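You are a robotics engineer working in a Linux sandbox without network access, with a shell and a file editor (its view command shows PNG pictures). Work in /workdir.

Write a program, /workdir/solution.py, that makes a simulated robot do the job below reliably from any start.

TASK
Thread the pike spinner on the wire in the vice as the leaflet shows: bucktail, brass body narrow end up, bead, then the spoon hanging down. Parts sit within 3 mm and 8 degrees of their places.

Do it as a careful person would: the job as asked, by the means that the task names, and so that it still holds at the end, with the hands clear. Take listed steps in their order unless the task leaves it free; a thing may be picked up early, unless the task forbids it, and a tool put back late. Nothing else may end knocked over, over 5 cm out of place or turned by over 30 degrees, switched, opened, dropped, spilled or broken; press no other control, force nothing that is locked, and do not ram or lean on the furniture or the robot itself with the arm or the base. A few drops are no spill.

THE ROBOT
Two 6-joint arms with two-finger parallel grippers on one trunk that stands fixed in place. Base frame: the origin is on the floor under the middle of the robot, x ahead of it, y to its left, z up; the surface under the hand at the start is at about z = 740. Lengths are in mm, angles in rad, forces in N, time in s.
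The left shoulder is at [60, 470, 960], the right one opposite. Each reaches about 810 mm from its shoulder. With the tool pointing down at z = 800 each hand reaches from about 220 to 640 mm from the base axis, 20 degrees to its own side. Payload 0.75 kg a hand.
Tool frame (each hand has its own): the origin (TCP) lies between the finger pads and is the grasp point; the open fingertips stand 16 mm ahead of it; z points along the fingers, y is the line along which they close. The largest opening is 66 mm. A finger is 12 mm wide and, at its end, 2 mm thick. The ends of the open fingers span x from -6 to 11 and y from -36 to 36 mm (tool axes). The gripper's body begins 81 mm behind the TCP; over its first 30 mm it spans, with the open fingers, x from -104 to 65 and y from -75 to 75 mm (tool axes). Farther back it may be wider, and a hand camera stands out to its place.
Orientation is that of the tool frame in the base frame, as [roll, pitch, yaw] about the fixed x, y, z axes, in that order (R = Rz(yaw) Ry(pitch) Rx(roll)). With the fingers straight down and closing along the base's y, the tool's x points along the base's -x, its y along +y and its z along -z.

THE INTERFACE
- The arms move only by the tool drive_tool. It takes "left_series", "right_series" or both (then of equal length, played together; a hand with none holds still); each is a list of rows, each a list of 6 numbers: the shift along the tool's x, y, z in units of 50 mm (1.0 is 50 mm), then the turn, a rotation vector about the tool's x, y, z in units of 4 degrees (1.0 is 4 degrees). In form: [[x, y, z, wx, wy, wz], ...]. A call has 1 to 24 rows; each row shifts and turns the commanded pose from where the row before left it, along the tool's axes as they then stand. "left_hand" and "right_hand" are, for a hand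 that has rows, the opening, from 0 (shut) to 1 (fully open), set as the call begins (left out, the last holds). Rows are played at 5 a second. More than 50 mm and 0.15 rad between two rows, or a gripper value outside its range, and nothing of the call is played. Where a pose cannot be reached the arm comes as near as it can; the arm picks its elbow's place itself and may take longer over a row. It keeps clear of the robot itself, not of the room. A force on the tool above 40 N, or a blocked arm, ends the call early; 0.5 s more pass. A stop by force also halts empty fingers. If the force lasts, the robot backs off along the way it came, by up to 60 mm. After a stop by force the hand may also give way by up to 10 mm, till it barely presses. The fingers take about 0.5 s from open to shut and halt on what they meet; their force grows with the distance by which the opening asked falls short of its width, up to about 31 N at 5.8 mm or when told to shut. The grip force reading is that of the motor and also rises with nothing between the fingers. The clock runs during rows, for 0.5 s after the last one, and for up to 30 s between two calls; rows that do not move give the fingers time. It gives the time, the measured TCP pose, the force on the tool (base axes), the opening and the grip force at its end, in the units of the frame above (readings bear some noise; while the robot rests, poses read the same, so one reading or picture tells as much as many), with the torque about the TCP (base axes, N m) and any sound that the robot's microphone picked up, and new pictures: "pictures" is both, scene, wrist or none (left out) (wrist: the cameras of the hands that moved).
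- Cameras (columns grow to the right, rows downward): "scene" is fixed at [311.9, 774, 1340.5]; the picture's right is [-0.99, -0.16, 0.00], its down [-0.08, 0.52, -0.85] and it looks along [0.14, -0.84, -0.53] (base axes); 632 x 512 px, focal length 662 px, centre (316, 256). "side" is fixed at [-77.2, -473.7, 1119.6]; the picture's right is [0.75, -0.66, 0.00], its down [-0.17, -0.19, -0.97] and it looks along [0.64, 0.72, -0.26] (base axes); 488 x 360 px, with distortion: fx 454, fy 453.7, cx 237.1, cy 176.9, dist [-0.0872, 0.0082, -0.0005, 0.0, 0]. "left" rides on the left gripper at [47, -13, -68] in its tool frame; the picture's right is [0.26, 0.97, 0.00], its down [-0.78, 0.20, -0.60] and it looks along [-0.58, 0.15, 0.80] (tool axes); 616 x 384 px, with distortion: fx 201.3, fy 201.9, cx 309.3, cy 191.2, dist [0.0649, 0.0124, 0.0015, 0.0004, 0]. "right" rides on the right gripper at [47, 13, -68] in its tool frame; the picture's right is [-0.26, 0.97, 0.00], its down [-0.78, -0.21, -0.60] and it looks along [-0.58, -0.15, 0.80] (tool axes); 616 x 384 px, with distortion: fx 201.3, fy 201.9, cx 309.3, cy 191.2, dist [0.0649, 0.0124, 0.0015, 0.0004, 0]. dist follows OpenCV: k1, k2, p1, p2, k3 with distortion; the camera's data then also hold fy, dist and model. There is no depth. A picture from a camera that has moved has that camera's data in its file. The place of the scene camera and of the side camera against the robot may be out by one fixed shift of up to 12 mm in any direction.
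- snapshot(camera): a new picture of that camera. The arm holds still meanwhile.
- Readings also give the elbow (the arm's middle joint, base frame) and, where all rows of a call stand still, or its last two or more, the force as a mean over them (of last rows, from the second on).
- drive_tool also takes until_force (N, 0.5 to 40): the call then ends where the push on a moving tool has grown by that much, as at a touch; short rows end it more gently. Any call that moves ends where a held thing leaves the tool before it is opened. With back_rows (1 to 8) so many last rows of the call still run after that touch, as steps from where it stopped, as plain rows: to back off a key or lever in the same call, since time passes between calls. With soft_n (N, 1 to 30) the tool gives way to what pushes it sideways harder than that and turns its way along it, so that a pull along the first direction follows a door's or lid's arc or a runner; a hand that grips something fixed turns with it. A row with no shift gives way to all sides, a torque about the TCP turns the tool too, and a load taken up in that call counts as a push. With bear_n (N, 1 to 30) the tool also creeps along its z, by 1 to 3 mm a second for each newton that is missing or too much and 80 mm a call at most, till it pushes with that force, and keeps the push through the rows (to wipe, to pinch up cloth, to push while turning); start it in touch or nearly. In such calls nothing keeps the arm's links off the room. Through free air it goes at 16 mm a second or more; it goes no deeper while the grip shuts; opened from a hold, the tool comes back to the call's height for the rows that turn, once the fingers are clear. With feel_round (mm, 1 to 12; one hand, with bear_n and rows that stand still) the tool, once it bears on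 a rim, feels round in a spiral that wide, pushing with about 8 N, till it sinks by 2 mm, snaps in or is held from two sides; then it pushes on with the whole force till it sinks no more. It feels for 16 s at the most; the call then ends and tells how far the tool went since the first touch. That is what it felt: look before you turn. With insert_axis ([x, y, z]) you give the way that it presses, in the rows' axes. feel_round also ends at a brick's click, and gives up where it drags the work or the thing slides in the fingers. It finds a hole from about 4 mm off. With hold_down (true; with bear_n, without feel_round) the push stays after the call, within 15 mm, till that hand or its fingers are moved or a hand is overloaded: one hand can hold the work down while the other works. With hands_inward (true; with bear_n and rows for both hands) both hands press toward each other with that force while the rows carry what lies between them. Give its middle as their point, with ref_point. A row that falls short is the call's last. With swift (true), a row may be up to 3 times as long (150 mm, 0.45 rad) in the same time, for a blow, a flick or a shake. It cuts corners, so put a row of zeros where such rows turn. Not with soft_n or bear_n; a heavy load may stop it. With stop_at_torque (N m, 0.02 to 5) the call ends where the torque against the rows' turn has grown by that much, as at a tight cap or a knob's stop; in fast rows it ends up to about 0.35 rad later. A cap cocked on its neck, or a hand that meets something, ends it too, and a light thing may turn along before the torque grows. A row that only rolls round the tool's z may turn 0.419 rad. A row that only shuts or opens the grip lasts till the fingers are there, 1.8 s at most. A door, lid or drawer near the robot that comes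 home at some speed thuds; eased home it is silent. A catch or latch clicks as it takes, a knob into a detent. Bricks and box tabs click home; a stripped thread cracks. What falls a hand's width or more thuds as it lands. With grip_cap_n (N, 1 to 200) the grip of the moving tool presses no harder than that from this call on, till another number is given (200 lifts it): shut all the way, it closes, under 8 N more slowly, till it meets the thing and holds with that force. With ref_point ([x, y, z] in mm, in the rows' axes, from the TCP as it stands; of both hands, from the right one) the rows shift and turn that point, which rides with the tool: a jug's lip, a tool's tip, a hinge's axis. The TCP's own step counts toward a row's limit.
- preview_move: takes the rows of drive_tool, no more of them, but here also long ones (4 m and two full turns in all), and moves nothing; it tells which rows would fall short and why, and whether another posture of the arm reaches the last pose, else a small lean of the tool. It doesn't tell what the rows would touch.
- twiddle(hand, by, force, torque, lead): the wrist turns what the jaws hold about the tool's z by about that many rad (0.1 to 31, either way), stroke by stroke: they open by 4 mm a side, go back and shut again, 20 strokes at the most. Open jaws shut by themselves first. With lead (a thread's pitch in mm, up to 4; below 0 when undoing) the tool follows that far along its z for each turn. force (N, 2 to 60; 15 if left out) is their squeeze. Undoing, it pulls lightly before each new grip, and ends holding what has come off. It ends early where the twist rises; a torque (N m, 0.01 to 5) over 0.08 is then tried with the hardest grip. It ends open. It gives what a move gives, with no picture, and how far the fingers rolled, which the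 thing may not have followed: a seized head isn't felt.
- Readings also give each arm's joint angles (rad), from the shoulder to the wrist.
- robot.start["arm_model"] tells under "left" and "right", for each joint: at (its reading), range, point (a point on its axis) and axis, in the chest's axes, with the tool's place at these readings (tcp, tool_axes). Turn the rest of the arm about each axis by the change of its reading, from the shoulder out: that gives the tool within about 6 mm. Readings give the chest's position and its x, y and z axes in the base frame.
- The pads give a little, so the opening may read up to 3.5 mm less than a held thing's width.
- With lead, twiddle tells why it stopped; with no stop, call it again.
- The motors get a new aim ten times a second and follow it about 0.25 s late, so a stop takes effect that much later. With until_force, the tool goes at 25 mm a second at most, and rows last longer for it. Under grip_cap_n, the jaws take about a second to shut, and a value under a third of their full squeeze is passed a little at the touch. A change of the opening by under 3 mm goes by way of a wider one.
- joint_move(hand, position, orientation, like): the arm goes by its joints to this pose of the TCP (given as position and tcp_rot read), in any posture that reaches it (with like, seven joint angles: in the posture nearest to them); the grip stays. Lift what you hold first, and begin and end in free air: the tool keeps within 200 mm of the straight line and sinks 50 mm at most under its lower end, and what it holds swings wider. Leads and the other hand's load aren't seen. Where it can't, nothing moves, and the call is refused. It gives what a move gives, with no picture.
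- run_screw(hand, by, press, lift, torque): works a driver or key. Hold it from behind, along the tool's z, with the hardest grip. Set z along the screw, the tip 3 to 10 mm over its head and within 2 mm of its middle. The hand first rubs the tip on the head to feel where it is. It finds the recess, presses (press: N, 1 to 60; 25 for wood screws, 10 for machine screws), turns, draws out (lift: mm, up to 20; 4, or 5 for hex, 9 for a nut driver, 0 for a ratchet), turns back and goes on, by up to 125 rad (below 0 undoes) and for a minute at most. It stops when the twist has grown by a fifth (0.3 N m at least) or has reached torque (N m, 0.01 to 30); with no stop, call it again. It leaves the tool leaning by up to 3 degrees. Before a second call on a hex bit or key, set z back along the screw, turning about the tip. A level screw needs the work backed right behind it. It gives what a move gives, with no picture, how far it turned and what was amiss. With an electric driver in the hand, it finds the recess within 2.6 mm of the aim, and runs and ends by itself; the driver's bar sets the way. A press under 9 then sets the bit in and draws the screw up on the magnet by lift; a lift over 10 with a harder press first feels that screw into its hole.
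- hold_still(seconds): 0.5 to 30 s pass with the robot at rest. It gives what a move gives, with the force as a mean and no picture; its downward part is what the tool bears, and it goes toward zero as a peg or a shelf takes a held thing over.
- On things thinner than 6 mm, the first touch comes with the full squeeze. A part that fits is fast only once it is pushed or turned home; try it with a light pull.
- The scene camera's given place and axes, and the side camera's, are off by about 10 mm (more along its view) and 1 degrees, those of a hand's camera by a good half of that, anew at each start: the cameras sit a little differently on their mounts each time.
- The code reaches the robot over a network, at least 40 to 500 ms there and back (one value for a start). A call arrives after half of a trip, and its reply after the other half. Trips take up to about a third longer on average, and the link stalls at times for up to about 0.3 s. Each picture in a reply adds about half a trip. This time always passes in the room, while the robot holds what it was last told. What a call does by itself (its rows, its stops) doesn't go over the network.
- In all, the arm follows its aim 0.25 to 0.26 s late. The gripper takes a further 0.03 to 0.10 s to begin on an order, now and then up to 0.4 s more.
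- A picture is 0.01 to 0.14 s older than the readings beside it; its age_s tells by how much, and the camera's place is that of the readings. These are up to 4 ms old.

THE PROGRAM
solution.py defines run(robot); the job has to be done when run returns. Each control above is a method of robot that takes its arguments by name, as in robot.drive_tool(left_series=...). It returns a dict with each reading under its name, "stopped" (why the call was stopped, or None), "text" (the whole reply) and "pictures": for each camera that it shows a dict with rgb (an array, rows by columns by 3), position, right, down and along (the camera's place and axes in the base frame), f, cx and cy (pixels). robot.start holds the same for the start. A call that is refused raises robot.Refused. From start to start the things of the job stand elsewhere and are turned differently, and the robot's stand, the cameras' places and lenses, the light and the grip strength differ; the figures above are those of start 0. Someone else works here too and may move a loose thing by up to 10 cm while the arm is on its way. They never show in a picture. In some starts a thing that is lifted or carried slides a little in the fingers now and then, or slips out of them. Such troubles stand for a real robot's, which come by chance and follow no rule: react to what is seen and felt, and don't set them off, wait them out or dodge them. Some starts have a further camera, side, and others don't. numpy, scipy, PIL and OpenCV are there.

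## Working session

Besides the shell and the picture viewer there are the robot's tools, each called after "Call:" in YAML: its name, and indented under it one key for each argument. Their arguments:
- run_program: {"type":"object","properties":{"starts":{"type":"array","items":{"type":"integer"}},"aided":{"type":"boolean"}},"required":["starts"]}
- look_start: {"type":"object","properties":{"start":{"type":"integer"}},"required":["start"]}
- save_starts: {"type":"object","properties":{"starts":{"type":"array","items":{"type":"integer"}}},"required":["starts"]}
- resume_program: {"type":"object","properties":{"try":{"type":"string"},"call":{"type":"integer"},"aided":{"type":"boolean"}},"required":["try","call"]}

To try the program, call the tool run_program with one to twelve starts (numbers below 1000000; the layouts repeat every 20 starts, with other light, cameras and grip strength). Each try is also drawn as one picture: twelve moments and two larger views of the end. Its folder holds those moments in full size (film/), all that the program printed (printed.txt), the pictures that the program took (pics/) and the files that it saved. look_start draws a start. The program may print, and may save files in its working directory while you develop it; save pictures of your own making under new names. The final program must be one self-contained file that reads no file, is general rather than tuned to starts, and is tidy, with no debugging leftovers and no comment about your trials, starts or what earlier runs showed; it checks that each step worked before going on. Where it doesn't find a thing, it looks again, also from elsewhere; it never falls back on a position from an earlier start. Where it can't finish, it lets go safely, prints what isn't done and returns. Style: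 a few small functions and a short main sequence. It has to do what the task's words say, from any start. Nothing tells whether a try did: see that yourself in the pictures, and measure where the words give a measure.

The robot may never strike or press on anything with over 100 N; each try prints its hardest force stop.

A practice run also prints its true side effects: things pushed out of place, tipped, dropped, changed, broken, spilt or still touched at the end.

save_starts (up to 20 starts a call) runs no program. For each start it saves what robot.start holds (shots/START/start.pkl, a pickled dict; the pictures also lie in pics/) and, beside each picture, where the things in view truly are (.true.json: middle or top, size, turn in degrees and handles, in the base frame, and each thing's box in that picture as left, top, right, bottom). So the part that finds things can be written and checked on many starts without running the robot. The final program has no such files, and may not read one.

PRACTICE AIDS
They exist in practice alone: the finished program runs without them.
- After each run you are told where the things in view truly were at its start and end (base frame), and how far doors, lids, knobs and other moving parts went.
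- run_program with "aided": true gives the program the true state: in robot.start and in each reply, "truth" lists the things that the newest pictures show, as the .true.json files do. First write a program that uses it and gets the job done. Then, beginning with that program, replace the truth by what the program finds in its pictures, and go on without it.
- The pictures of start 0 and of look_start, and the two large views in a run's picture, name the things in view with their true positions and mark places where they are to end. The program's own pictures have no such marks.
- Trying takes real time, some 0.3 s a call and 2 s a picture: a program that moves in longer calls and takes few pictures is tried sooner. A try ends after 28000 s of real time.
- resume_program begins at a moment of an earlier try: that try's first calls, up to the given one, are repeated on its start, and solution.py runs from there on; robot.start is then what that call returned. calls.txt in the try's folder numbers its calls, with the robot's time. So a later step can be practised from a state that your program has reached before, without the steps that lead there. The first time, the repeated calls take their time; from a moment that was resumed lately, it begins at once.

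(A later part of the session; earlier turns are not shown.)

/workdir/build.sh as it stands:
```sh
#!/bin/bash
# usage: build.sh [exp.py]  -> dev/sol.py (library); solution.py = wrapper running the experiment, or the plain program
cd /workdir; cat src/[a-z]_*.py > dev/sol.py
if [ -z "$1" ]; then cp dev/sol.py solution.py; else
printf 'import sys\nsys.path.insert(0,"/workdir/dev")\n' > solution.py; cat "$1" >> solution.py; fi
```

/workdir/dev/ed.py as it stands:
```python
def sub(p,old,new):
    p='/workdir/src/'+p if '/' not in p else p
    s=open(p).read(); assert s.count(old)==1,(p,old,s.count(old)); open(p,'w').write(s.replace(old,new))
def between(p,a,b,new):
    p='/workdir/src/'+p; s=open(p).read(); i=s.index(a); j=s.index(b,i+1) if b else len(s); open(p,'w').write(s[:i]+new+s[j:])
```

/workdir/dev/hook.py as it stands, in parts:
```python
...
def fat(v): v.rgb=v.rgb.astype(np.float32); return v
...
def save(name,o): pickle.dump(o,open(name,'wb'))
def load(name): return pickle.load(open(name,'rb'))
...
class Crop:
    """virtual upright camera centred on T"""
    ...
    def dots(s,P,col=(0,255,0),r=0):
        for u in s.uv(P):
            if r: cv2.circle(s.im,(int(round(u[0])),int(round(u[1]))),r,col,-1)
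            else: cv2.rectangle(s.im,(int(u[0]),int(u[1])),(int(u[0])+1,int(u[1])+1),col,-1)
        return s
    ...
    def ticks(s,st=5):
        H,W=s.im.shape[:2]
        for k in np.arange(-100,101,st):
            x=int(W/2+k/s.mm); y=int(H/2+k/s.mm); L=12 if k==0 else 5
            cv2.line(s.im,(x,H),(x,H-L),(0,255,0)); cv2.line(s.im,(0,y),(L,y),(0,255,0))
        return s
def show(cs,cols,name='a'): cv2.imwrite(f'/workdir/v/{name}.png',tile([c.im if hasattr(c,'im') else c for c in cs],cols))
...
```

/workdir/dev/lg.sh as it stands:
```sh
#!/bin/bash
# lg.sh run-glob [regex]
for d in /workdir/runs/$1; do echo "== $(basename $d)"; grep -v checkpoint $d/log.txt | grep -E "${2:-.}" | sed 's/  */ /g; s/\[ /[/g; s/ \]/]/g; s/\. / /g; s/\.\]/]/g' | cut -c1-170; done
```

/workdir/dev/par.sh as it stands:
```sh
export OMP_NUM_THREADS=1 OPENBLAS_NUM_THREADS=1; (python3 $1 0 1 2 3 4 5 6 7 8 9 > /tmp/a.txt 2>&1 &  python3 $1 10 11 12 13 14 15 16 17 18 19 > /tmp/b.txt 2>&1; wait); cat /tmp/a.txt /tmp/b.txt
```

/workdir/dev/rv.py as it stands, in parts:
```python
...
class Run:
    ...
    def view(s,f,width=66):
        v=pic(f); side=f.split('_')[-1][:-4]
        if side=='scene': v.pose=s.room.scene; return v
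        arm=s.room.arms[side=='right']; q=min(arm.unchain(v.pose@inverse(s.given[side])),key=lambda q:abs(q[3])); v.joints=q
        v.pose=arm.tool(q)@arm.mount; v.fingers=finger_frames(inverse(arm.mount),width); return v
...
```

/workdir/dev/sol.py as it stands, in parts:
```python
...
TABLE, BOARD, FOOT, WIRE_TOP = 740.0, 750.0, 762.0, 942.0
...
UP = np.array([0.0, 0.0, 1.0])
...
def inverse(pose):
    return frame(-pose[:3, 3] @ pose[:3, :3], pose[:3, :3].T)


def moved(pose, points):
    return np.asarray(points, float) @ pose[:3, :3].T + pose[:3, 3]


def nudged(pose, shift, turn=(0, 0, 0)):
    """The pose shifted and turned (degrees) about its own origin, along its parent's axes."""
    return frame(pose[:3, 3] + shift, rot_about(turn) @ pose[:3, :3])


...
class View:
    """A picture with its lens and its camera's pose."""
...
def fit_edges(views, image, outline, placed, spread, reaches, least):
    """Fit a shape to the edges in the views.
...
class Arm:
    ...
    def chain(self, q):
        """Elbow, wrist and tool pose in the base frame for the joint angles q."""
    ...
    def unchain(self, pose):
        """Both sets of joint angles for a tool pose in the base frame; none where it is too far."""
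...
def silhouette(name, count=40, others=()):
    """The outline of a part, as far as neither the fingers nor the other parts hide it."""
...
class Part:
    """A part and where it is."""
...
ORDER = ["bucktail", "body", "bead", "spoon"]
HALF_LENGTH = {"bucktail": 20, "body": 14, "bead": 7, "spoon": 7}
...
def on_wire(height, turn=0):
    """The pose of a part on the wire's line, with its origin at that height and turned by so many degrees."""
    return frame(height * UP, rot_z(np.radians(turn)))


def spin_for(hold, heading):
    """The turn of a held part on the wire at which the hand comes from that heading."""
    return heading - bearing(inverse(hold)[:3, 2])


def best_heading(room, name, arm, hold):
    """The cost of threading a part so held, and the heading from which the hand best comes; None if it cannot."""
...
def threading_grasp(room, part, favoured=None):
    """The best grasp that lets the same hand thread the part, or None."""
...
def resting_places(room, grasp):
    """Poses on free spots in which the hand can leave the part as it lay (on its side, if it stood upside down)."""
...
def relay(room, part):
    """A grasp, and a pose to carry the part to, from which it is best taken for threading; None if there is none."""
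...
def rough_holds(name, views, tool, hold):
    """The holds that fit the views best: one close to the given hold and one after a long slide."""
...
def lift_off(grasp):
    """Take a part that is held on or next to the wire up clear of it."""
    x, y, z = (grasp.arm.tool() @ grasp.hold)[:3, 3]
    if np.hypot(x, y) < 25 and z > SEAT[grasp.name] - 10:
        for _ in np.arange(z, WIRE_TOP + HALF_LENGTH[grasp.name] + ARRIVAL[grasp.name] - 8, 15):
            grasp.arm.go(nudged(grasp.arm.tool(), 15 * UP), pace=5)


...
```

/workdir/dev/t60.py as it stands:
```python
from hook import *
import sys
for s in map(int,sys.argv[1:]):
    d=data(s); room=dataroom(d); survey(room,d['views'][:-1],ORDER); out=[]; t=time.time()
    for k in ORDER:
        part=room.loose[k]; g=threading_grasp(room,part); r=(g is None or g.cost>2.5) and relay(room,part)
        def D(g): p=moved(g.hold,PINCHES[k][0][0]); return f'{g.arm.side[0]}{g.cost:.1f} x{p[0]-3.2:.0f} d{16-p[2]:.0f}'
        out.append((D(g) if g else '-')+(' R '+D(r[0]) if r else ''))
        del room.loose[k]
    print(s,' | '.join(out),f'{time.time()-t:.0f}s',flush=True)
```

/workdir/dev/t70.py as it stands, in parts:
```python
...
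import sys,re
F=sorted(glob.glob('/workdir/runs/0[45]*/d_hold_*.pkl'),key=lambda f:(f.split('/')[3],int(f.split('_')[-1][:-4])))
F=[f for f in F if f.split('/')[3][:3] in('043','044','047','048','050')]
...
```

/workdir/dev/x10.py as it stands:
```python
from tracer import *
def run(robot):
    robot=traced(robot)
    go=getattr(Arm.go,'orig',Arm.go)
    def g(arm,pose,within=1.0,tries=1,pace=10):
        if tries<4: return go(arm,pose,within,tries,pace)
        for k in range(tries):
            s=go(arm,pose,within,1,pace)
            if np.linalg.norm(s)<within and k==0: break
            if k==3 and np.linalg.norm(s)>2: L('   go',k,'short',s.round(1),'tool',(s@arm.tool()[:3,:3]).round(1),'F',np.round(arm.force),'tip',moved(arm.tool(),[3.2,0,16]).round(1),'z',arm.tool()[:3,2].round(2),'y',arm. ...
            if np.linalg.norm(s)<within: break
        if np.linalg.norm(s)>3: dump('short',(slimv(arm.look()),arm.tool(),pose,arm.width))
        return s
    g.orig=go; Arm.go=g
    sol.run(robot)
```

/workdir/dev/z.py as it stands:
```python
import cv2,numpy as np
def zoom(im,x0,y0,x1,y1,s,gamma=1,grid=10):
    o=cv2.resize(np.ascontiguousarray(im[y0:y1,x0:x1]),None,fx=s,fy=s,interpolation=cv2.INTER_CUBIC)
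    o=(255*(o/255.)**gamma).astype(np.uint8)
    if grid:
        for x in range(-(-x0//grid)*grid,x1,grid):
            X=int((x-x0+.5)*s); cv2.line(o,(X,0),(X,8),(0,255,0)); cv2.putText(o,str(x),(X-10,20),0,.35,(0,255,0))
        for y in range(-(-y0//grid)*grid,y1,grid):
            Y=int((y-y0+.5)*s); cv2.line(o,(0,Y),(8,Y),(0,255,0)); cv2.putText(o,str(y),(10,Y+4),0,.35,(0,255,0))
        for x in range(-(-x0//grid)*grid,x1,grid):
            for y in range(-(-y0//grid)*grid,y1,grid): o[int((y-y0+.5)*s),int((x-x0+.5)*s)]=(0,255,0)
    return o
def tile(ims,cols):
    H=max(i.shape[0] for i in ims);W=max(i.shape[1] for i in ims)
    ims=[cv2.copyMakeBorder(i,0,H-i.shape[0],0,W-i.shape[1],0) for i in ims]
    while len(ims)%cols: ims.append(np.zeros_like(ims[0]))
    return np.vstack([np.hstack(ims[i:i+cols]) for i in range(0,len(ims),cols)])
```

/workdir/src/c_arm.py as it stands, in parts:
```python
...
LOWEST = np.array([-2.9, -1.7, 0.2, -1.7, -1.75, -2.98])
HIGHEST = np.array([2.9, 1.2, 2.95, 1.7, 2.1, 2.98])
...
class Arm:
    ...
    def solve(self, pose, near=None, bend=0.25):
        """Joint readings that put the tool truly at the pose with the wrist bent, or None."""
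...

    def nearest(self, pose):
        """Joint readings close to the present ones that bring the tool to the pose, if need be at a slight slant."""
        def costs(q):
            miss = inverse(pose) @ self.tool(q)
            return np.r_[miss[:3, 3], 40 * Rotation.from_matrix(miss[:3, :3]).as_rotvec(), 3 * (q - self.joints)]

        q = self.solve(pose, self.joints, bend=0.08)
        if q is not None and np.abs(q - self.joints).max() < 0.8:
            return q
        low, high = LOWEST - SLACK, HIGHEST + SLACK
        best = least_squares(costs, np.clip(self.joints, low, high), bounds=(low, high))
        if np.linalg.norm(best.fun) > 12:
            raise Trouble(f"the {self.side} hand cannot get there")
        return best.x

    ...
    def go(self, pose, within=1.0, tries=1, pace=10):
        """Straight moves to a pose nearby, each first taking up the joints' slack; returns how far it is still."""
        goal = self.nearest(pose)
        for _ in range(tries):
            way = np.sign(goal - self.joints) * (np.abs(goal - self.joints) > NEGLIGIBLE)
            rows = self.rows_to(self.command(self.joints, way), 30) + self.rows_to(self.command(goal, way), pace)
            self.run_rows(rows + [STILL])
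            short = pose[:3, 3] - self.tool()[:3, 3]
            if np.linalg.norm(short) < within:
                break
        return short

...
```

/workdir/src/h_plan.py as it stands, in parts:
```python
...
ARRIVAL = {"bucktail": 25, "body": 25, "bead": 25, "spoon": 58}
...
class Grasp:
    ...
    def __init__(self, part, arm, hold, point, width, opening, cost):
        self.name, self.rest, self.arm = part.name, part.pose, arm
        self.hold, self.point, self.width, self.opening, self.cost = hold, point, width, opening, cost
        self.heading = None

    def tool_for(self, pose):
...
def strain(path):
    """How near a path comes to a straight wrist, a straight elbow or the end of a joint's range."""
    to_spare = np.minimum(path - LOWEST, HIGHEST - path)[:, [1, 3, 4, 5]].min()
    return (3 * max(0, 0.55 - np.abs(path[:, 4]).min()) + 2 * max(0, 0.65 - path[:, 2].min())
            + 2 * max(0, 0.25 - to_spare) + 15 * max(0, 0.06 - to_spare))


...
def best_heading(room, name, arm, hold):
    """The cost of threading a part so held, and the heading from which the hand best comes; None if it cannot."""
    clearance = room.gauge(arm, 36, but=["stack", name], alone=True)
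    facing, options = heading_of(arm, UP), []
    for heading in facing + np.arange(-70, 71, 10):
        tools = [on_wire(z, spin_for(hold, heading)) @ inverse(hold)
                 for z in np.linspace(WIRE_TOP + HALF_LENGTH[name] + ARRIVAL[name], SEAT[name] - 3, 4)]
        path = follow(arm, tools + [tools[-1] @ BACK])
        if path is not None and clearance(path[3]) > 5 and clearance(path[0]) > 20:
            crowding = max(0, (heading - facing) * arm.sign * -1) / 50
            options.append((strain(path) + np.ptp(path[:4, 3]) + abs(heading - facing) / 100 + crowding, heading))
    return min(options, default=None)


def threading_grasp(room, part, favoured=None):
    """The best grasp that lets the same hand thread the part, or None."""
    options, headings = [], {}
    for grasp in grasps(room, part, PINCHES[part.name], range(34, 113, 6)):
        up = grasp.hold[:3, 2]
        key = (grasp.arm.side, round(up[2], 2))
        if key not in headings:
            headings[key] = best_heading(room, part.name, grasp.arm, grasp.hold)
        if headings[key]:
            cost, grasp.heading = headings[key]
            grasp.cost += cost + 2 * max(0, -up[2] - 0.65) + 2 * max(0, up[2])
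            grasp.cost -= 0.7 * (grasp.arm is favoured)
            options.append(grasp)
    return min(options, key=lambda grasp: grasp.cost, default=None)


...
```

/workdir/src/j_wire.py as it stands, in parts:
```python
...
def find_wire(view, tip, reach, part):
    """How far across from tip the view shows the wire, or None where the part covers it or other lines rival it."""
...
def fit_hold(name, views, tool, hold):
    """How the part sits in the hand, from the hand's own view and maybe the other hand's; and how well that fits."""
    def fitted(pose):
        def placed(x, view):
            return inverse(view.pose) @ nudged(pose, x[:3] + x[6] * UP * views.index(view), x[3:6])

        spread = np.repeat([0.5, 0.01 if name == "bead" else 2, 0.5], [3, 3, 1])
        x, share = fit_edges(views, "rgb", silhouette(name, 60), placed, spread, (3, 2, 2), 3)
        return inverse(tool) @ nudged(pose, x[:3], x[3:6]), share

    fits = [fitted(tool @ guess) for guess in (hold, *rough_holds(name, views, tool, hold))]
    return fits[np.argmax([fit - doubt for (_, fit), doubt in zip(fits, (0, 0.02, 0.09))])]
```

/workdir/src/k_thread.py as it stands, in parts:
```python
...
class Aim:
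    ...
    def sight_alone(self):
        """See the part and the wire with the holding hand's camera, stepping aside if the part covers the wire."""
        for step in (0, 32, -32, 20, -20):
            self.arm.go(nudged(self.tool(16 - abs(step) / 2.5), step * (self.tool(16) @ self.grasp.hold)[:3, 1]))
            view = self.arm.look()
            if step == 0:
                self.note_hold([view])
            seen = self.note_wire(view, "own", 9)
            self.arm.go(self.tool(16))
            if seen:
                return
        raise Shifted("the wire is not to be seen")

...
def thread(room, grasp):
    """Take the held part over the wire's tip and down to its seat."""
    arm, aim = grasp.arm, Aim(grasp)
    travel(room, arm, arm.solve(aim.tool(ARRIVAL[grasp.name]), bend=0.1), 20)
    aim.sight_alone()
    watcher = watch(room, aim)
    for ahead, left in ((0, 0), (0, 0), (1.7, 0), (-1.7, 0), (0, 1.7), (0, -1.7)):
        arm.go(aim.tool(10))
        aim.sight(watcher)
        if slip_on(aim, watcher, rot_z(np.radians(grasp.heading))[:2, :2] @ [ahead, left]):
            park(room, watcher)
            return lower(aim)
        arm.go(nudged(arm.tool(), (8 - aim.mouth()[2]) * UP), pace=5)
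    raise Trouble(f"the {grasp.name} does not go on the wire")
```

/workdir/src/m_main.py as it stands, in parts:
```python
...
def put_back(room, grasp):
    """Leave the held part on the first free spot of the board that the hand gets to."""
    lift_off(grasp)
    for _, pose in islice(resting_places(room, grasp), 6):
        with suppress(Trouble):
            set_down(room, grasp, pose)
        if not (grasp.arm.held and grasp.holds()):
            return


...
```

View /workdir/v/a.png

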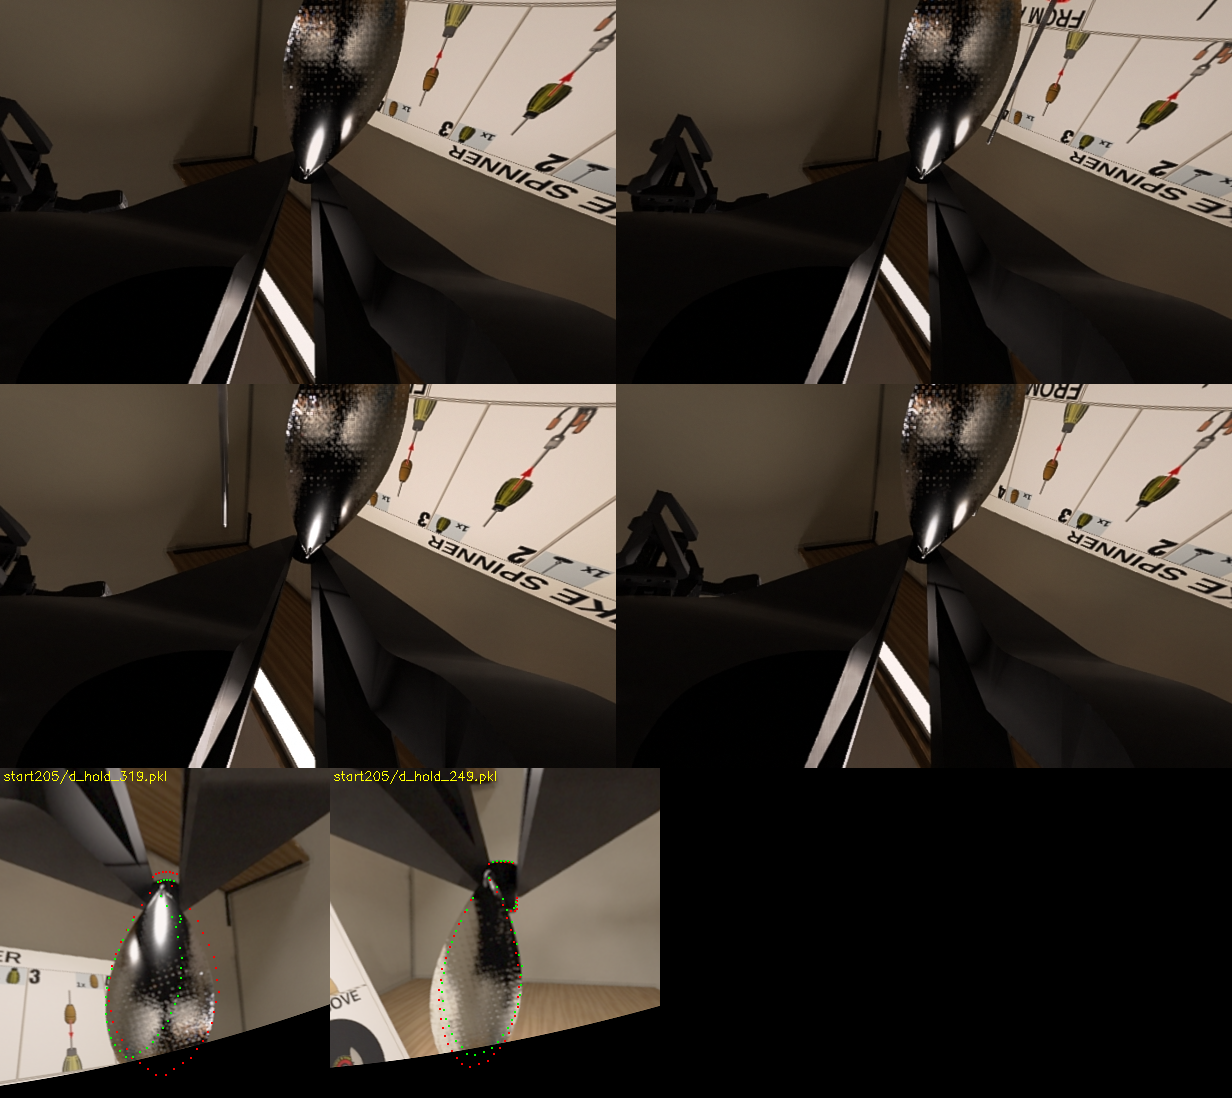

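```bash
cd /workdir/dev && cat > t72.py <<'E'
from hook import *
import sys,re
F=sorted(glob.glob('/workdir/runs/0[45]*/d_hold_*.pkl'),key=lambda f:(f.split('/')[3],int(f.split('_')[-1][:-4])))
F=[f for f in F if f.split('/')[3][:3] in('044','047','048','050') or (f.split('/')[3][:3]=='043' and 'start57' not in f)]
out=[];k=0
for i,f in enumerate(F[:-2]):
    name,views,tool,hold,o,tr=load(f)
    if len(views)!=1: continue
    k+=1
    if k%2!=int(sys.argv[1]): continue
    n2=load(F[i+2]); n1=load(F[i+1])
    if F[i+2].split('/')[3]!=f.split('/')[3] or len(n1[1])!=2 or len(n2[1])!=2: continue
    true=n2[4][0]
    for v in views: fat(v)
    def fitted(pose):
        def placed(x, view): return inverse(view.pose) @ nudged(pose, x[:3] + x[6] * UP * views.index(view), x[3:6])
        spread = np.repeat([0.5, 0.01 if name == "bead" else 2, 0.5], [3, 3, 1])
        x, share = fit_edges(views, "rgb", silhouette(name, 60), placed, spread, (3, 2, 2), 3)
        return inverse(tool) @ nudged(pose, x[:3], x[3:6]), share
    fits=[fitted(tool@g) for g in (hold,*rough_holds(name,views,tool,hold))]
    m=[0,0,-HALF_LENGTH[name]]
    out.append((f[14:],name,[s for _,s in fits],[np.linalg.norm(moved(h,m)-moved(true,m)) for h,_ in fits]))
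save(f'/tmp/single{sys.argv[1]}.pkl',out)
E
export OMP_NUM_THREADS=1 OPENBLAS_NUM_THREADS=1; time (python3 t72.py 0 & python3 t72.py 1; wait); python3 - <<'E'
from hook import *
o=load('/tmp/single0.pkl')+load('/tmp/single1.pkl')
for name in ORDER:
    S=np.array([r[2] for r in o if r[1]==name]); E=np.array([r[3] for r in o if r[1]==name])
    for d in ((0,.02,.09),(0,.05,.12),(0,.1,.15),(0,.15,.2),(0,.2,.25),(0,9,9)):
        e=E[np.arange(len(E)),(S-d).argmax(1)]; print(name,len(E),d,e.mean().round(2),np.sort(e)[-4:].round(1))
for r in o:
    if max(r[3])>4: print(r[0],r[1],np.round(r[2],2),np.round(r[3],1))
E
```

```text
bucktail 51 (0, 0.02, 0.09) 0.79 [2.3 2.4 2.6 3.5]
bucktail 51 (0, 0.05, 0.12) 0.78 [1.8 2.3 2.6 3.5]
bucktail 51 (0, 0.1, 0.15) 0.94 [2.3 2.6 3.5 8.3]
bucktail 51 (0, 0.15, 0.2) 1.02 [2.4 2.6 5.6 8.3]
bucktail 51 (0, 0.2, 0.25) 1.03 [2.4 2.6 5.6 8.3]
bucktail 51 (0, 9, 9) 1.16 [4.3 4.6 5.2 5.6]
body 53 (0, 0.02, 0.09) 0.94 [2.8 3.1 3.1 3.8]
body 53 (0, 0.05, 0.12) 0.94 [2.8 3.1 3.1 4.6]
body 53 (0, 0.1, 0.15) 0.89 [2.7 2.8 3.1 4.6]
body 53 (0, 0.15, 0.2) 0.89 [2.7 2.8 3.1 4.6]
body 53 (0, 0.2, 0.25) 0.89 [2.7 2.8 3.1 4.6]
body 53 (0, 9, 9) 1.41 [ 4.1  4.6 10.3 14.2]
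bead 50 (0, 0.02, 0.09) 1.14 [2.3 3.1 4.3 4.3]
bead 50 (0, 0.05, 0.12) 1.11 [2.3 3.1 4.3 4.3]
bead 50 (0, 0.1, 0.15) 1.13 [2.4 2.5 4.3 4.3]
bead 50 (0, 0.15, 0.2) 1.09 [2.3 2.4 2.5 4.3]
bead 50 (0, 0.2, 0.25) 1.06 [2.3 2.4 2.5 4.3]
bead 50 (0, 9, 9) 1.12 [2.4 2.5 2.5 4.3]
spoon 51 (0, 0.02, 0.09) 0.94 [2.  2.1 3.8 6.5]
spoon 51 (0, 0.05, 0.12) 0.88 [2.  2.1 2.8 3.8]
spoon 51 (0, 0.1, 0.15) 0.89 [2.  2.1 2.8 3.8]
spoon 51 (0, 0.15, 0.2) 0.89 [2.1 2.1 2.8 3.8]
spoon 51 (0, 0.2, 0.25) 0.91 [2.1 2.1 2.8 3.8]
spoon 51 (0, 9, 9) 1.28 [3.3 3.5 5.4 8.1]
043_start48/d_hold_303.pkl spoon [0.41 0.55 0.7 ] [5.4 1.  0.6]
044_start65/d_hold_202.pkl body [0.67 0.75 0.71] [1.9 3.1 6.7]
044_start68/d_hold_354.pkl body [0.81 0.85 0.74] [2.3 2.1 8.3]
044_start70/d_hold_267.pkl body [0.46 0.83 0.71] [4.1 3.1 4. ]
048_start133/d_hold_254.pkl spoon [0.47 0.51 0.49] [ 2.1  2.1 10.5]
048_start138/d_hold_445.pkl spoon [0.67 0.61 0.38] [0.1 2.2 6.2]
048_start156/d_hold_134.pkl body [0.36 0.94 0.93] [10.3  1.1  0.3]
050_start205/d_hold_129.pkl body [0.67 0.69 0.71] [0.6 0.7 8.3]
050_start205/d_hold_249.pkl spoon [0.58 0.6  0.65] [2.8 6.5 3.1]
050_start217/d_hold_201.pkl body [0.71 0.75 0.75] [4.6 3.8 3.8]
050_start221/d_hold_142.pkl body [0.17 0.19 0.78] [14.2 15.2  1.5]
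043_start48/d_hold_69.pkl bucktail [0.44 0.83 0.75] [5.2 2.3 4.7]
043_start56/d_hold_68.pkl bucktail [0.53 0.69 0.71] [ 1.9  1.3 10.3]
043_start58/d_hold_107.pkl bucktail [0.74 0.7  0.67] [2.6 2.2 4.6]
043_start58/d_hold_263.pkl bead [0.83 0.87 0.89] [2.3 2.3 4.7]
044_start60/d_hold_193.pkl bead [0.69 0.78 0.86] [2.1 2.6 4.3]
044_start61/d_hold_230.pkl bead [0.68 0.68 0.68] [4.3 4.3 4.3]
044_start66/d_hold_206.pkl bead [0.8  0.88 0.9 ] [2.1 3.1 4.3]
044_start68/d_hold_112.pkl bucktail [0.58 0.91 0.91] [4.3 0.3 0.3]
044_start68/d_hold_415.pkl bead [0.98 0.98 1.  ] [1.1 1.7 6.2]
047_start116/d_hold_67.pkl bucktail [0.6  0.73 0.67] [ 5.6  3.5 10.5]
048_start130/d_hold_224.pkl bead [0.98 0.98 0.88] [0.5 1.5 4.7]
048_start136/d_hold_67.pkl bucktail [0.33 0.71 0.76] [4.6 1.  8.3]
048_start137/d_hold_373.pkl spoon [0.26 0.59 0.59] [8.1 1.9 1.9]
048_start156/d_hold_69.pkl bucktail [0.71 0.71 0.73] [1.7 1.5 7.4]
real	0m21.596s
user	0m32.895s
sys	0m2.052s
```

```bash
cd /workdir/dev && python3 - <<'E'
from ed import *
sub('j_wire.py','zip(fits, (0, 0.02, 0.09))','zip(fits, (0, 0.05 / len(views), 0.12))')
sub('m_main.py','''    """Leave the held part on the first free spot of the board that the hand gets to."""
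    lift_off(grasp)
    for _, pose in islice(resting_places(room, grasp), 6):
''','''    """Leave the held part on the first free spot of the board that the hand gets to, or where it came from."""
    lift_off(grasp)
    for _, pose in [*islice(resting_places(room, grasp), 6), (0, grasp.rest)]:
''')
E
cd ..; ./build.sh dev/x10.py; cd dev; cat > t73.py <<'E'
from hook import *
import json
from PIL import Image
run='/workdir/runs/050_start205'
room=load(run+'/ck_291.pkl')['room']; arm=room.arms[0]
name,views,tool,hold,o,tr=load(run+'/d_hold_319.pkl')
def pic(n):
    j=json.load(open(f'{run}/pics/{n}_left.json')); j['rgb']=np.array(Image.open(f'{run}/pics/{n}_left.png').convert('RGB')); return j
M=inverse(arm.chain(views[0].joints)[2])@View(pic(363)).pose
print(M[:3,3])
cs=[]
for n in (367,370,373,376):
    p=pic(n); arm.joints=min(arm.unchain(View(p).pose@inverse(M)),key=lambda q:np.abs(q-views[0].joints).sum()); arm.width=8.3
    v=View(p,arm)
    print(n,[find_wire(v,WIRE_TOP*UP,9,Part('spoon',arm.tool()@h)) for h in (o[0],hold)],(arm.tool()@hold)[:3,3])
    cs.append(Crop(v,(WIRE_TOP-15)*UP,.25,(300,300),.6).dots(np.outer(np.arange(900,943,3),UP)).ticks())
show(cs,4)
E
rm -f ../v/a.png; python3 t73.py
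```

```text
[ 47.58 -13.05 -67.15]
367 [None, None] [-36.13  -2.9  952.19]
370 [None, None] [ 25.75  13.93 950.22]
373 [None, None] [-24.38   0.12 957.39]
376 [None, None] [ 13.88   9.33 955.51]
```

View /workdir/v/a.png

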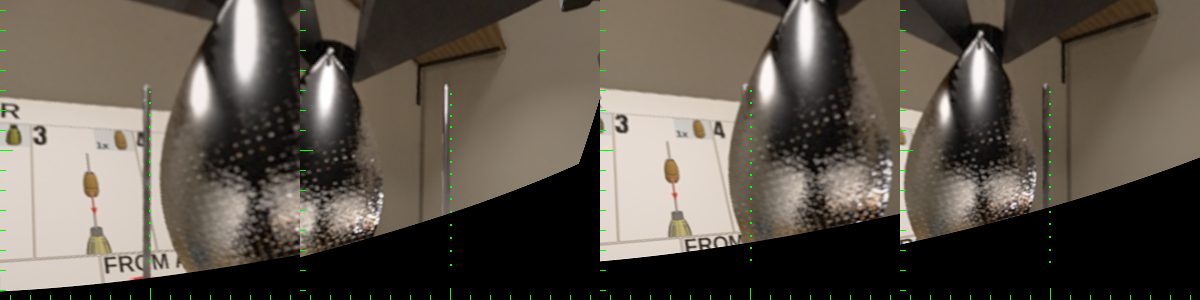

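```bash
cd /workdir/dev && python3 - <<'E'
from ed import *
sub('k_thread.py','for step in (0, 32, -32, 20, -20):','for step in (0, 32, -32, 44, -44, 20, -20):')
E
cd ..; ./build.sh dev/x10.py
```

```text
(no output)
```

Call:
run_program:
  starts: [207,205,220,222,223,224,225,226,227,228,229,230]
  aided: true

```text
start 207: the program ran to its end; ended at 734 s after 369 calls; force stops 0; side effects: none; picture: runs/051_start207/film.png
truly, at the start (base frame, mm): yellow bucktail middle [496.0, 305.0, 770.0], turned -56.0 degrees; brass spinner body middle [536.0, -30.0, 764.0], turned 12.0 degrees; red bead middle [437.0, 274.0, 757.0], turned 16.0 degrees; spinner spoon middle [453.0, -113.0, 744.0], turned -148.0 degrees; spinner vice middle [520.0, 150.0, 846.0], turned -90.0 degrees; spinner board middle [520.0, 150.0, 779.0], turned -90.0 degrees
truly, at the end (base frame, mm): yellow bucktail middle [519.0, 151.0, 832.0], turned -36.0 degrees; brass spinner body middle [519.0, 150.0, 866.0], turned -103.0 degrees; red bead middle [519.0, 151.0, 887.0], turned 8.0 degrees; spinner spoon middle [519.0, 146.0, 880.0], turned -93.0 degrees; spinner vice middle [519.0, 150.0, 846.0], turned -90.0 degrees
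367 The spinner is threaded.

start 205: the program ran to its end; ended at 771 s after 402 calls; force stops 0; side effects: none; picture: runs/051_start205/film.png
truly, at the start (base frame, mm): yellow bucktail middle [522.0, 154.0, 770.0], turned -144.0 degrees; brass spinner body middle [533.0, -286.0, 747.0], turned 23.0 degrees; red bead middle [543.0, -201.0, 757.0], turned -83.0 degrees; spinner spoon middle [367.0, -38.0, 744.0], turned 27.0 degrees; spinner vice middle [520.0, -50.0, 846.0], turned -90.0 degrees; spinner board middle [520.0, -50.0, 779.0], turned -90.0 degrees
truly, at the end (base frame, mm): yellow bucktail middle [520.0, -50.0, 832.0], turned 158.0 degrees; brass spinner body middle [519.0, -50.0, 866.0], turned -124.0 degrees; red bead middle [520.0, -50.0, 887.0], turned -140.0 degrees; spinner spoon middle [519.0, -55.0, 880.0], turned -93.0 degrees
128 Trying again: the right hand stopped: stopped in row 13 (right hand): the held thing left the tool; the comman
400 The spinner is threaded.

start 220: the program ran to its end; ended at 711 s after 341 calls; force stops 0; side effects: none; picture: runs/051_start220/film.png
truly, at the start (base frame, mm): yellow bucktail middle [379.0, 71.0, 760.0], turned -82.0 degrees; brass spinner body middle [423.0, -58.0, 764.0], turned 108.0 degrees; red bead middle [569.0, 209.0, 757.0], turned 145.0 degrees; spinner spoon middle [436.0, -15.0, 758.0], turned 155.0 degrees; spinner vice middle [520.0, 50.0, 846.0], turned -90.0 degrees; spinner board middle [520.0, 50.0, 779.0], turned -90.0 degrees
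truly, at the end (base frame, mm): yellow bucktail middle [519.0, 50.0, 832.0], turned -145.0 degrees; brass spinner body middle [519.0, 50.0, 866.0], turned 155.0 degrees; red bead middle [519.0, 50.0, 887.0], turned 141.0 degrees; spinner spoon middle [520.0, 47.0, 880.0], turned -87.0 degrees
339 The spinner is threaded.

start 222: the program ran to its end; ended at 670 s after 341 calls; force stops 0; side effects: none; picture: runs/051_start222/film.png
truly, at the start (base frame, mm): yellow bucktail middle [564.0, 146.0, 770.0], turned 33.0 degrees; brass spinner body middle [552.0, -152.0, 764.0], turned -128.0 degrees; red bead middle [461.0, 198.0, 757.0], turned -76.0 degrees; spinner spoon middle [438.0, -109.0, 758.0], turned 32.0 degrees; spinner vice middle [520.0, 50.0, 846.0], turned -90.0 degrees; spinner board middle [520.0, 50.0, 779.0], turned -90.0 degrees
truly, at the end (base frame, mm): yellow bucktail middle [521.0, 52.0, 832.0], turned -23.0 degrees; brass spinner body middle [521.0, 51.0, 866.0], turned -162.0 degrees; red bead middle [521.0, 52.0, 887.0], turned -127.0 degrees; spinner spoon middle [521.0, 47.0, 880.0], turned -89.0 degrees
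339 The spinner is threaded.

start 223: the program ran to its end; ended at 633 s after 291 calls; force stops 0; side effects: none; picture: runs/051_start223/film.png
truly, at the start (base frame, mm): yellow bucktail middle [429.0, -101.0, 770.0], turned 26.0 degrees; brass spinner body middle [430.0, -150.0, 764.0], turned -8.0 degrees; red bead middle [611.0, 155.0, 757.0], turned -137.0 degrees; spinner spoon middle [378.0, -58.0, 744.0], turned 147.0 degrees; spinner vice middle [520.0, -50.0, 846.0], turned -90.0 degrees; spinner board middle [520.0, -50.0, 779.0], turned -90.0 degrees
truly, at the end (base frame, mm): yellow bucktail middle [519.0, -52.0, 832.0], turned 114.0 degrees; brass spinner body middle [518.0, -52.0, 866.0], turned 38.0 degrees; red bead middle [518.0, -52.0, 887.0], turned -107.0 degrees; spinner spoon middle [519.0, -56.0, 880.0], turned -89.0 degrees
289 The spinner is threaded.

start 224: the program ran to its end; ended at 713 s after 366 calls; force stops 0; side effects: none; picture: runs/051_start224/film.png
truly, at the start (base frame, mm): yellow bucktail middle [532.0, 301.0, 760.0], turned 135.0 degrees; brass spinner body middle [621.0, 72.0, 764.0], turned 40.0 degrees; red bead middle [457.0, -153.0, 757.0], turned 59.0 degrees; spinner spoon middle [447.0, 88.0, 758.0], turned -71.0 degrees; spinner vice middle [520.0, 50.0, 846.0], turned -90.0 degrees; spinner board middle [520.0, 50.0, 779.0], turned -90.0 degrees
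truly, at the end (base frame, mm): yellow bucktail middle [520.0, 49.0, 832.0], turned 125.0 degrees; brass spinner body middle [520.0, 50.0, 866.0], turned 35.0 degrees; red bead middle [520.0, 50.0, 887.0], turned 26.0 degrees; spinner spoon middle [521.0, 46.0, 880.0], turned -89.0 degrees
246 Trying again: the left hand stopped: stopped in row 2 (left hand): the held thing left the tool; the commanded
363 The spinner is threaded.

start 225: the program ran to its end; ended at 706 s after 374 calls; force stops 0; side effects: none; picture: runs/051_start225/film.png
truly, at the start (base frame, mm): yellow bucktail middle [522.0, 154.0, 770.0], turned -144.0 degrees; brass spinner body middle [533.0, -286.0, 747.0], turned 23.0 degrees; red bead middle [543.0, -201.0, 757.0], turned -83.0 degrees; spinner spoon middle [367.0, -38.0, 744.0], turned 27.0 degrees; spinner vice middle [520.0, -50.0, 846.0], turned -90.0 degrees; spinner board middle [520.0, -50.0, 779.0], turned -90.0 degrees; pike spinner leaflet middle [771.0, -68.0, 873.0], turned -95.0 degrees
truly, at the end (base frame, mm): yellow bucktail middle [520.0, -49.0, 832.0], turned -99.0 degrees; brass spinner body middle [520.0, -50.0, 866.0], turned 99.0 degrees; red bead middle [520.0, -50.0, 887.0], turned -91.0 degrees; spinner spoon middle [520.0, -54.0, 880.0], turned -89.0 degrees
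372 The spinner is threaded.

start 226: the program ran to its end; ended at 704 s after 344 calls; force stops 0; side effects: none; picture: runs/051_start226/film.png
truly, at the start (base frame, mm): yellow bucktail middle [422.0, 239.0, 770.0], turned -7.0 degrees; brass spinner body middle [420.0, 331.0, 764.0], turned 60.0 degrees; red bead middle [383.0, -41.0, 747.0], turned 105.0 degrees; spinner spoon middle [590.0, 212.0, 758.0], turned 137.0 degrees; spinner vice middle [520.0, 150.0, 846.0], turned -90.0 degrees; spinner board middle [520.0, 150.0, 779.0], turned -90.0 degrees
truly, at the end (base frame, mm): yellow bucktail middle [520.0, 151.0, 832.0], turned -157.0 degrees; brass spinner body middle [520.0, 151.0, 866.0], turned 13.0 degrees; red bead middle [520.0, 151.0, 887.0], turned 144.0 degrees; spinner spoon middle [521.0, 146.0, 880.0], turned -89.0 degrees; spinner vice middle [520.0, 150.0, 846.0], turned -90.0 degrees
342 The spinner is threaded.

start 227: the program ran to its end; ended at 922 s after 417 calls; force stops 0; side effects: none; picture: runs/051_start227/film.png
truly, at the start (base frame, mm): yellow bucktail middle [496.0, 305.0, 770.0], turned -56.0 degrees; brass spinner body middle [536.0, -30.0, 764.0], turned 12.0 degrees; red bead middle [437.0, 274.0, 757.0], turned 16.0 degrees; spinner spoon middle [453.0, -112.0, 744.0], turned -148.0 degrees; spinner vice middle [520.0, 150.0, 846.0], turned -90.0 degrees; spinner board middle [520.0, 150.0, 779.0], turned -90.0 degrees
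truly, at the end (base frame, mm): yellow bucktail middle [520.0, 151.0, 832.0], turned -49.0 degrees; brass spinner body middle [519.0, 151.0, 866.0], turned -131.0 degrees; red bead middle [520.0, 150.0, 887.0], turned -36.0 degrees; spinner spoon middle [520.0, 146.0, 880.0], turned -92.0 degrees; spinner vice middle [520.0, 151.0, 846.0], turned -90.0 degrees
281 Trying again: the right hand cannot get there.
313 Trying again: the right hand cannot get there.
415 The spinner is threaded.

start 228: the program ran to its end; ended at 703 s after 375 calls; force stops 0; side effects: none; picture: runs/051_start228/film.png
truly, at the start (base frame, mm): yellow bucktail middle [430.0, 169.0, 760.0], turned 176.0 degrees; brass spinner body middle [558.0, 202.0, 764.0], turned 40.0 degrees; red bead middle [432.0, -74.0, 747.0], turned -84.0 degrees; spinner spoon middle [630.0, 275.0, 758.0], turned 73.0 degrees; spinner vice middle [570.0, 100.0, 846.0], turned -90.0 degrees; spinner board middle [570.0, 100.0, 779.0], turned -90.0 degrees
truly, at the end (base frame, mm): yellow bucktail middle [569.0, 101.0, 832.0], turned 131.0 degrees; brass spinner body middle [569.0, 100.0, 866.0], turned 71.0 degrees; red bead middle [569.0, 100.0, 887.0], turned -84.0 degrees; spinner spoon middle [570.0, 96.0, 880.0], turned -89.0 degrees
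372 The spinner is threaded.

start 229: the program ran to its end; ended at 559 s after 303 calls; force stops 0; side effects: none; picture: runs/051_start229/film.png
truly, at the start (base frame, mm): yellow bucktail middle [414.0, -24.0, 770.0], turned -162.0 degrees; brass spinner body middle [498.0, -107.0, 764.0], turned -136.0 degrees; red bead middle [401.0, -69.0, 747.0], turned 80.0 degrees; spinner spoon middle [471.0, 191.0, 758.0], turned -125.0 degrees; spinner vice middle [520.0, 50.0, 846.0], turned -90.0 degrees; spinner board middle [520.0, 50.0, 779.0], turned -90.0 degrees
truly, at the end (base frame, mm): yellow bucktail middle [519.0, 49.0, 832.0], turned -128.0 degrees; brass spinner body middle [519.0, 49.0, 866.0], turned 158.0 degrees; red bead middle [519.0, 49.0, 887.0], turned 124.0 degrees; spinner spoon middle [519.0, 46.0, 880.0], turned -91.0 degrees
301 The spinner is threaded.

start 230: the program ran to its end; ended at 738 s after 374 calls; force stops 0; side effects: none; picture: runs/051_start230/film.png
truly, at the start (base frame, mm): yellow bucktail middle [423.0, -34.0, 770.0], turned 1.0 degrees; brass spinner body middle [668.0, 159.0, 747.0], turned -99.0 degrees; red bead middle [547.0, 281.0, 747.0], turned 64.0 degrees; spinner spoon middle [437.0, 9.0, 758.0], turned 152.0 degrees; spinner vice middle [520.0, 50.0, 846.0], turned -90.0 degrees; spinner board middle [520.0, 50.0, 779.0], turned -90.0 degrees
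truly, at the end (base frame, mm): yellow bucktail middle [521.0, 49.0, 832.0], turned 102.0 degrees; brass spinner body middle [521.0, 49.0, 866.0], turned -63.0 degrees; red bead middle [521.0, 49.0, 887.0], turned 116.0 degrees; spinner spoon middle [520.0, 45.0, 880.0], turned -89.0 degrees
372 The spinner is threaded.
```

```bash
cd /workdir/dev; ./lg.sh 051_start227 | sed -n '26,70p'; sed -n '272,284p;305,316p' ../runs/051_start227/calls.txt | tr '\n' ';'; ls ../runs/051_start227/*.pkl | xargs -n1 basename | tr '\n' ' '
```

```text
210 match bead 3 0.85 [-83 124.6 758.1] [-19 0 19] true [-83 124 757] y16 t0
210 bore [-83 124.6 758.1] [0 0 180]
210 pick bead left -0.2 hold [3.7 -0 10] [-0.56 0 -0.83] heading -35
225 picked w 14.3 hold [3.14 1.39 10.82]
229 alone [3.2 0.2 11] 0.97
234 sight tip [0.9 1.2 942.7] mouth [-1.3 0.8 18] hold [3.2 0.1 11] 0.97 true [-1 1 967] y-36 t1
237 sight tip [0.5 1.5 943.2] mouth [-0 -0.5 8.4] hold [3.3 0.1 10.9] 0.96 true [0 0 957] y-36 t1
243 sight tip [-0.1 1.6 943.5] mouth [0.6 -0.2 -16.1] hold [3.4 0 10.7] 0.98 true [0 0 933] y-36 t2
248 lowered [0.1 0.1 888.8] [1.1, -0.6, 2.7]
260 seat bead 2 0.9 [0 -0.1 887] [19 1 -24] yaw -4 true [0 1 887] y-36 t0 vice true [0 1 846] y-90 t0
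269 match spoon 3 0.74 [-53.7 -245 748.1] [60 62 166] true [-67 -262 744] y-148 t62
269 pick spoon right 1.4 hold [4.73 -0 10.51] [-0.94 0 -0.34] heading 73
281 picked w 8.4 hold [4.47 0.17 9.93]
281 PRINT Trying again: the right hand cannot get there.
288 set down [-53.7 -245 748.1] [60 62 166]
300 match spoon 3 0.87 [-52.9 -244.5 748.3] [60 62 166] true [-67 -261 744] y-148 t62
300 pick spoon right 1.4 hold [4.73 -0 10.51] [-0.94 0 -0.34] heading 73
313 picked w 8.4 hold [5.3 0.57 10.37]
313 PRINT Trying again: the right hand cannot get there.
320 set down [-52.9 -244.5 748.3] [60 62 166]
332 match spoon 3 0.69 [-52.6 -245.7 748] [58 64 165] true [-67 -262 744] y-151 t62
332 pick spoon right 1.4 hold [4.7 0 10.51] [-0.94 0 -0.34] heading 73
344 picked w 8.5 hold [3.8 -0 10.78]
349 alone [3.7 0.3 10.2] 0.61
354 sight tip [-0.1 0.6 942.2] mouth [0.2 -1.3 16.9] hold [4.3 -0.1 9.3] 0.74 true [-4 -7 944] y-111 t1
357 sight tip [0 0.8 942.5] mouth [-1.2 -0.7 7.8] hold [4.7 0.3 8.7] 0.78 true [-5 -6 935] y-111 t1
364 sight tip [-0 0.8 942] mouth [0.4 0 11.5] hold [4.6 0.4 8.8] 0.73 true [-2 -6 939] y-111 t1
370 sight tip [0.1 1.1 943] mouth [0.1 -1 -17.9] hold [4.7 0.3 8.7] 0.56 true [-3 -7 910] y-110 t1
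374 lowered [0.1 0.1 902] [0.1, 0.8, 1.2]
374 swivel right [250 250] w 8.5 at [0.3 0.8 903] [107 0 143] yaw -110
386 seat spoon 2 0.83 [-0.2 0.9 901.1] [-104 8 -5] yaw -110 true [-2 -3 880] y-111 t7 vice true [0 1 846] y-90 t0
386 sleeve left [-0.82 0 -0.57] 0
390 align 0.5 [0.9 -0.9 1.3]
394 align 0.47 [0.9 -1 1.8]
402 swivel left [-110 -90] w 8.3 at [1.1 0.4 902.6] [-129 1 39] yaw -90
415 seat spoon 2 0.85 [-0 0.3 901] [-90 8 -2] yaw -91 true [0 -4 880] y-92 t7 vice true [0 1 846] y-90 t0
415 PRINT The spinner is threaded.
272 606.5 s drive_tool;273 608.8 s drive_tool;274 610.3 s drive_tool;275 612.2 s drive_tool;276 613.3 s drive_tool;277 615.4 s drive_tool;278 617.5 s drive_tool;279 619.5 s drive_tool;280 621.2 s drive_tool;281 623.4 s drive_tool;282 624.7 s drive_tool;283 625.8 s joint_move;284 627.9 s drive_tool;305 671.6 s drive_tool;306 673.5 s drive_tool;307 674.6 s drive_tool;308 676.7 s drive_tool;309 678.2 s drive_tool;310 680.3 s drive_tool;311 682.3 s drive_tool;312 684.0 s drive_tool;313 686.1 s drive_tool;314 687.4 s drive_tool;315 688.5 s joint_move;316 690.5 s drive_tool;ck_104.pkl ck_136.pkl ck_199.pkl ck_260.pkl ck_290.pkl ck_322.pkl ck_386.pkl ck_40.pkl d_hold_165.pkl d_hold_170.pkl d_hold_173.pkl d_hold_179.pkl d_hold_229.pkl d_hold_234.pkl d_hold_237.pkl d_hold_243.pkl d_hold_349.pkl d_hold_354.pkl d_hold_357.pkl d_hold_364.pkl d_hold_370.pkl d_hold_68.pkl d_hold_73.pkl d_hold_76.pkl d_hold_82.pkl d_match_332.pkl d_seat_104.pkl d_seat_199.pkl d_seat_260.pkl d_seat_386.pkl d_seat_415.pkl 
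```

```bash
cd /workdir/dev && cat > t74.py <<'E'
from hook import *
d=load('/workdir/runs/051_start227/ck_290.pkl'); room=d['room']; part=room.loose['spoon']
g=threading_grasp(room,part,room.arms[1]); arm=g.arm; print(g.cost,g.heading,g.hold)
print(best_heading(room,'spoon',arm,g.hold))
for dt in ([0,0,0],[0,2,0],[0,-2,0],[2,0,0],[-2,0,0]):
    h=nudged(g.hold,0,dt)
    T=on_wire(WIRE_TOP+7+58,spin_for(h,g.heading))@inverse(h)
    print(dt,[q-arm.offsets for q in arm.unchain(inverse(arm.base)@T@inverse(arm.flange))],best_heading(room,'spoon',arm,h))
r=relay(room,part); print(r and (r[0].cost,r[1][:3,3]))
E
python3 t74.py
```

```text
1.3845787964257619 73.27703415445379 [[ 0.33  0.08 -0.94  4.73]
 [ 0.25 -0.97  0.   -0.  ]
 [-0.91 -0.23 -0.34 10.51]
 [ 0.    0.    0.    1.  ]]
(np.float64(2.0845787964257614), np.float64(73.27703415445379))
[0, 0, 0] [array([ 0.83,  1.12,  0.3 ,  0.69,  0.66, -0.69]), array([ 0.83,  1.12,  0.3 , -2.45, -0.68,  2.45])] (np.float64(2.0845787964257614), np.float64(73.27703415445379))
[0, 2, 0] [array([ 0.83,  1.06,  0.45,  0.82,  0.58, -0.83]), array([ 0.83,  1.06,  0.45, -2.33, -0.6 ,  2.32])] (np.float64(1.7680667724233525), np.float64(73.27703415445379))
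[0, -2, 0] [] None
[2, 0, 0] [array([ 0.83,  1.12,  0.3 ,  0.69,  0.66, -0.68]), array([ 0.83,  1.12,  0.3 , -2.45, -0.68,  2.47])] (np.float64(2.08782641321305), np.float64(73.27703415445379))
[-2, 0, 0] [array([ 0.83,  1.12,  0.31,  0.69,  0.66, -0.7 ]), array([ 0.83,  1.12,  0.31, -2.45, -0.68,  2.44])] (np.float64(2.0724414411244556), np.float64(73.27703415445379))
(np.float64(1.8105699196117087), array([-72.73, -60.08, 757.35]))
```

```bash
cd /workdir/dev && python3 - <<'E'
from ed import *
sub('c_arm.py','''    def nearest(self, pose):
        """Joint readings close to the present ones that bring the tool to the pose, if need be at a slight slant."""''','''    def nearest(self, pose, near):
        """Joint readings close to near that bring the tool to the pose, if need be at a slight slant."""''')
sub('c_arm.py','3 * (q - self.joints)]','3 * (q - near)]')
sub('c_arm.py','''        q = self.solve(pose, self.joints, bend=0.08)
        if q is not None and np.abs(q - self.joints).max() < 0.8:''','''        q = self.solve(pose, near, bend=0.08)
        if q is not None and np.abs(q - near).max() < 0.8:''')
sub('c_arm.py','np.clip(self.joints, low, high)','np.clip(near, low, high)')
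sub('c_arm.py','goal = self.nearest(pose)','goal = self.nearest(pose, self.joints)')
sub('h_plan.py','''        self.heading = None
''','''        self.heading = self.arrival = None
''')
sub('h_plan.py','''    """The cost of threading a part so held, and the heading from which the hand best comes; None if it cannot."""''','''    """For the best way to thread a part so held: the cost, the hand's heading and the joint angles above the wire."""''')
sub('h_plan.py','''            options.append((strain(path) + np.ptp(path[:4, 3]) + abs(heading - facing) / 100 + crowding, heading))
''','''            cost = strain(path) + np.ptp(path[:4, 3]) + abs(heading - facing) / 100 + crowding
            options.append((cost, heading, path[0]))
''')
sub('h_plan.py','cost, grasp.heading = headings[key]','cost, grasp.heading, grasp.arrival = headings[key]')
sub('k_thread.py','arm.solve(aim.tool(ARRIVAL[grasp.name]), bend=0.1)','arm.nearest(aim.tool(ARRIVAL[grasp.name]), grasp.arrival)')
sub('h_plan.py','''    to_spare = np.minimum(path - LOWEST, HIGHEST - path)[:, [1, 3, 4, 5]].min()
    return (3 * max(0, 0.55 - np.abs(path[:, 4]).min()) + 2 * max(0, 0.65 - path[:, 2].min())
            + 2 * max(0, 0.25 - to_spare) + 15 * max(0, 0.06 - to_spare))''','''    to_spare = np.minimum(path - LOWEST, HIGHEST - path)[:, [1, 3, 4, 5]].min()
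    return (3 * max(0, 0.55 - np.abs(path[:, 4]).min()) + np.interp(path[:, 2].min(), (0.2, 0.5, 0.65), (2.7, 0.3, 0))
            + np.interp(to_spare, (-0.3, 0.06, 0.25), (6.5, 0.4, 0)))''')
E
cd ..; ./build.sh dev/x10.py; cd dev; python3 t74.py | head -1; export OMP_NUM_THREADS=1 OPENBLAS_NUM_THREADS=1; cp /tmp/new.txt /tmp/old.txt; bash par.sh t60.py > /tmp/new.txt; diff <(sed 's/ [0-9]*s$//' /tmp/old.txt) <(sed 's/ [0-9]*s$//' /tmp/new.txt) | grep '^[<>]' | sort -k2,2n -s
```

```text
1.413620825119174 43.27703415445378 [[ 0.13  0.03 -0.99  4.99]
< 4 l0.6 x-0 d8 | l1.0 x0 d8 | r0.6 x1 d5 | l0.4 x-0 d6
> 4 l0.6 x-0 d8 | l1.0 x0 d8 | r0.6 x1 d5 | l0.5 x-0 d6
< 6 l0.8 x0 d8 | l0.7 x0 d8 | l1.3 x1 d5 | l3.7 x0 d6 R l0.4 x0 d6
> 6 l0.8 x0 d8 | l0.7 x0 d8 | l1.3 x1 d5 | l3.8 x0 d6 R l0.4 x0 d6
< 7 l0.7 x-0 d8 | - R r0.1 x-1 d6 | l0.9 x1 d5 | r2.5 x2 d6 R r1.0 x-0 d5
> 7 l0.7 x-0 d8 | - R r0.1 x-1 d6 | l0.9 x1 d5 | r2.6 x2 d6 R r1.0 x-0 d5
```

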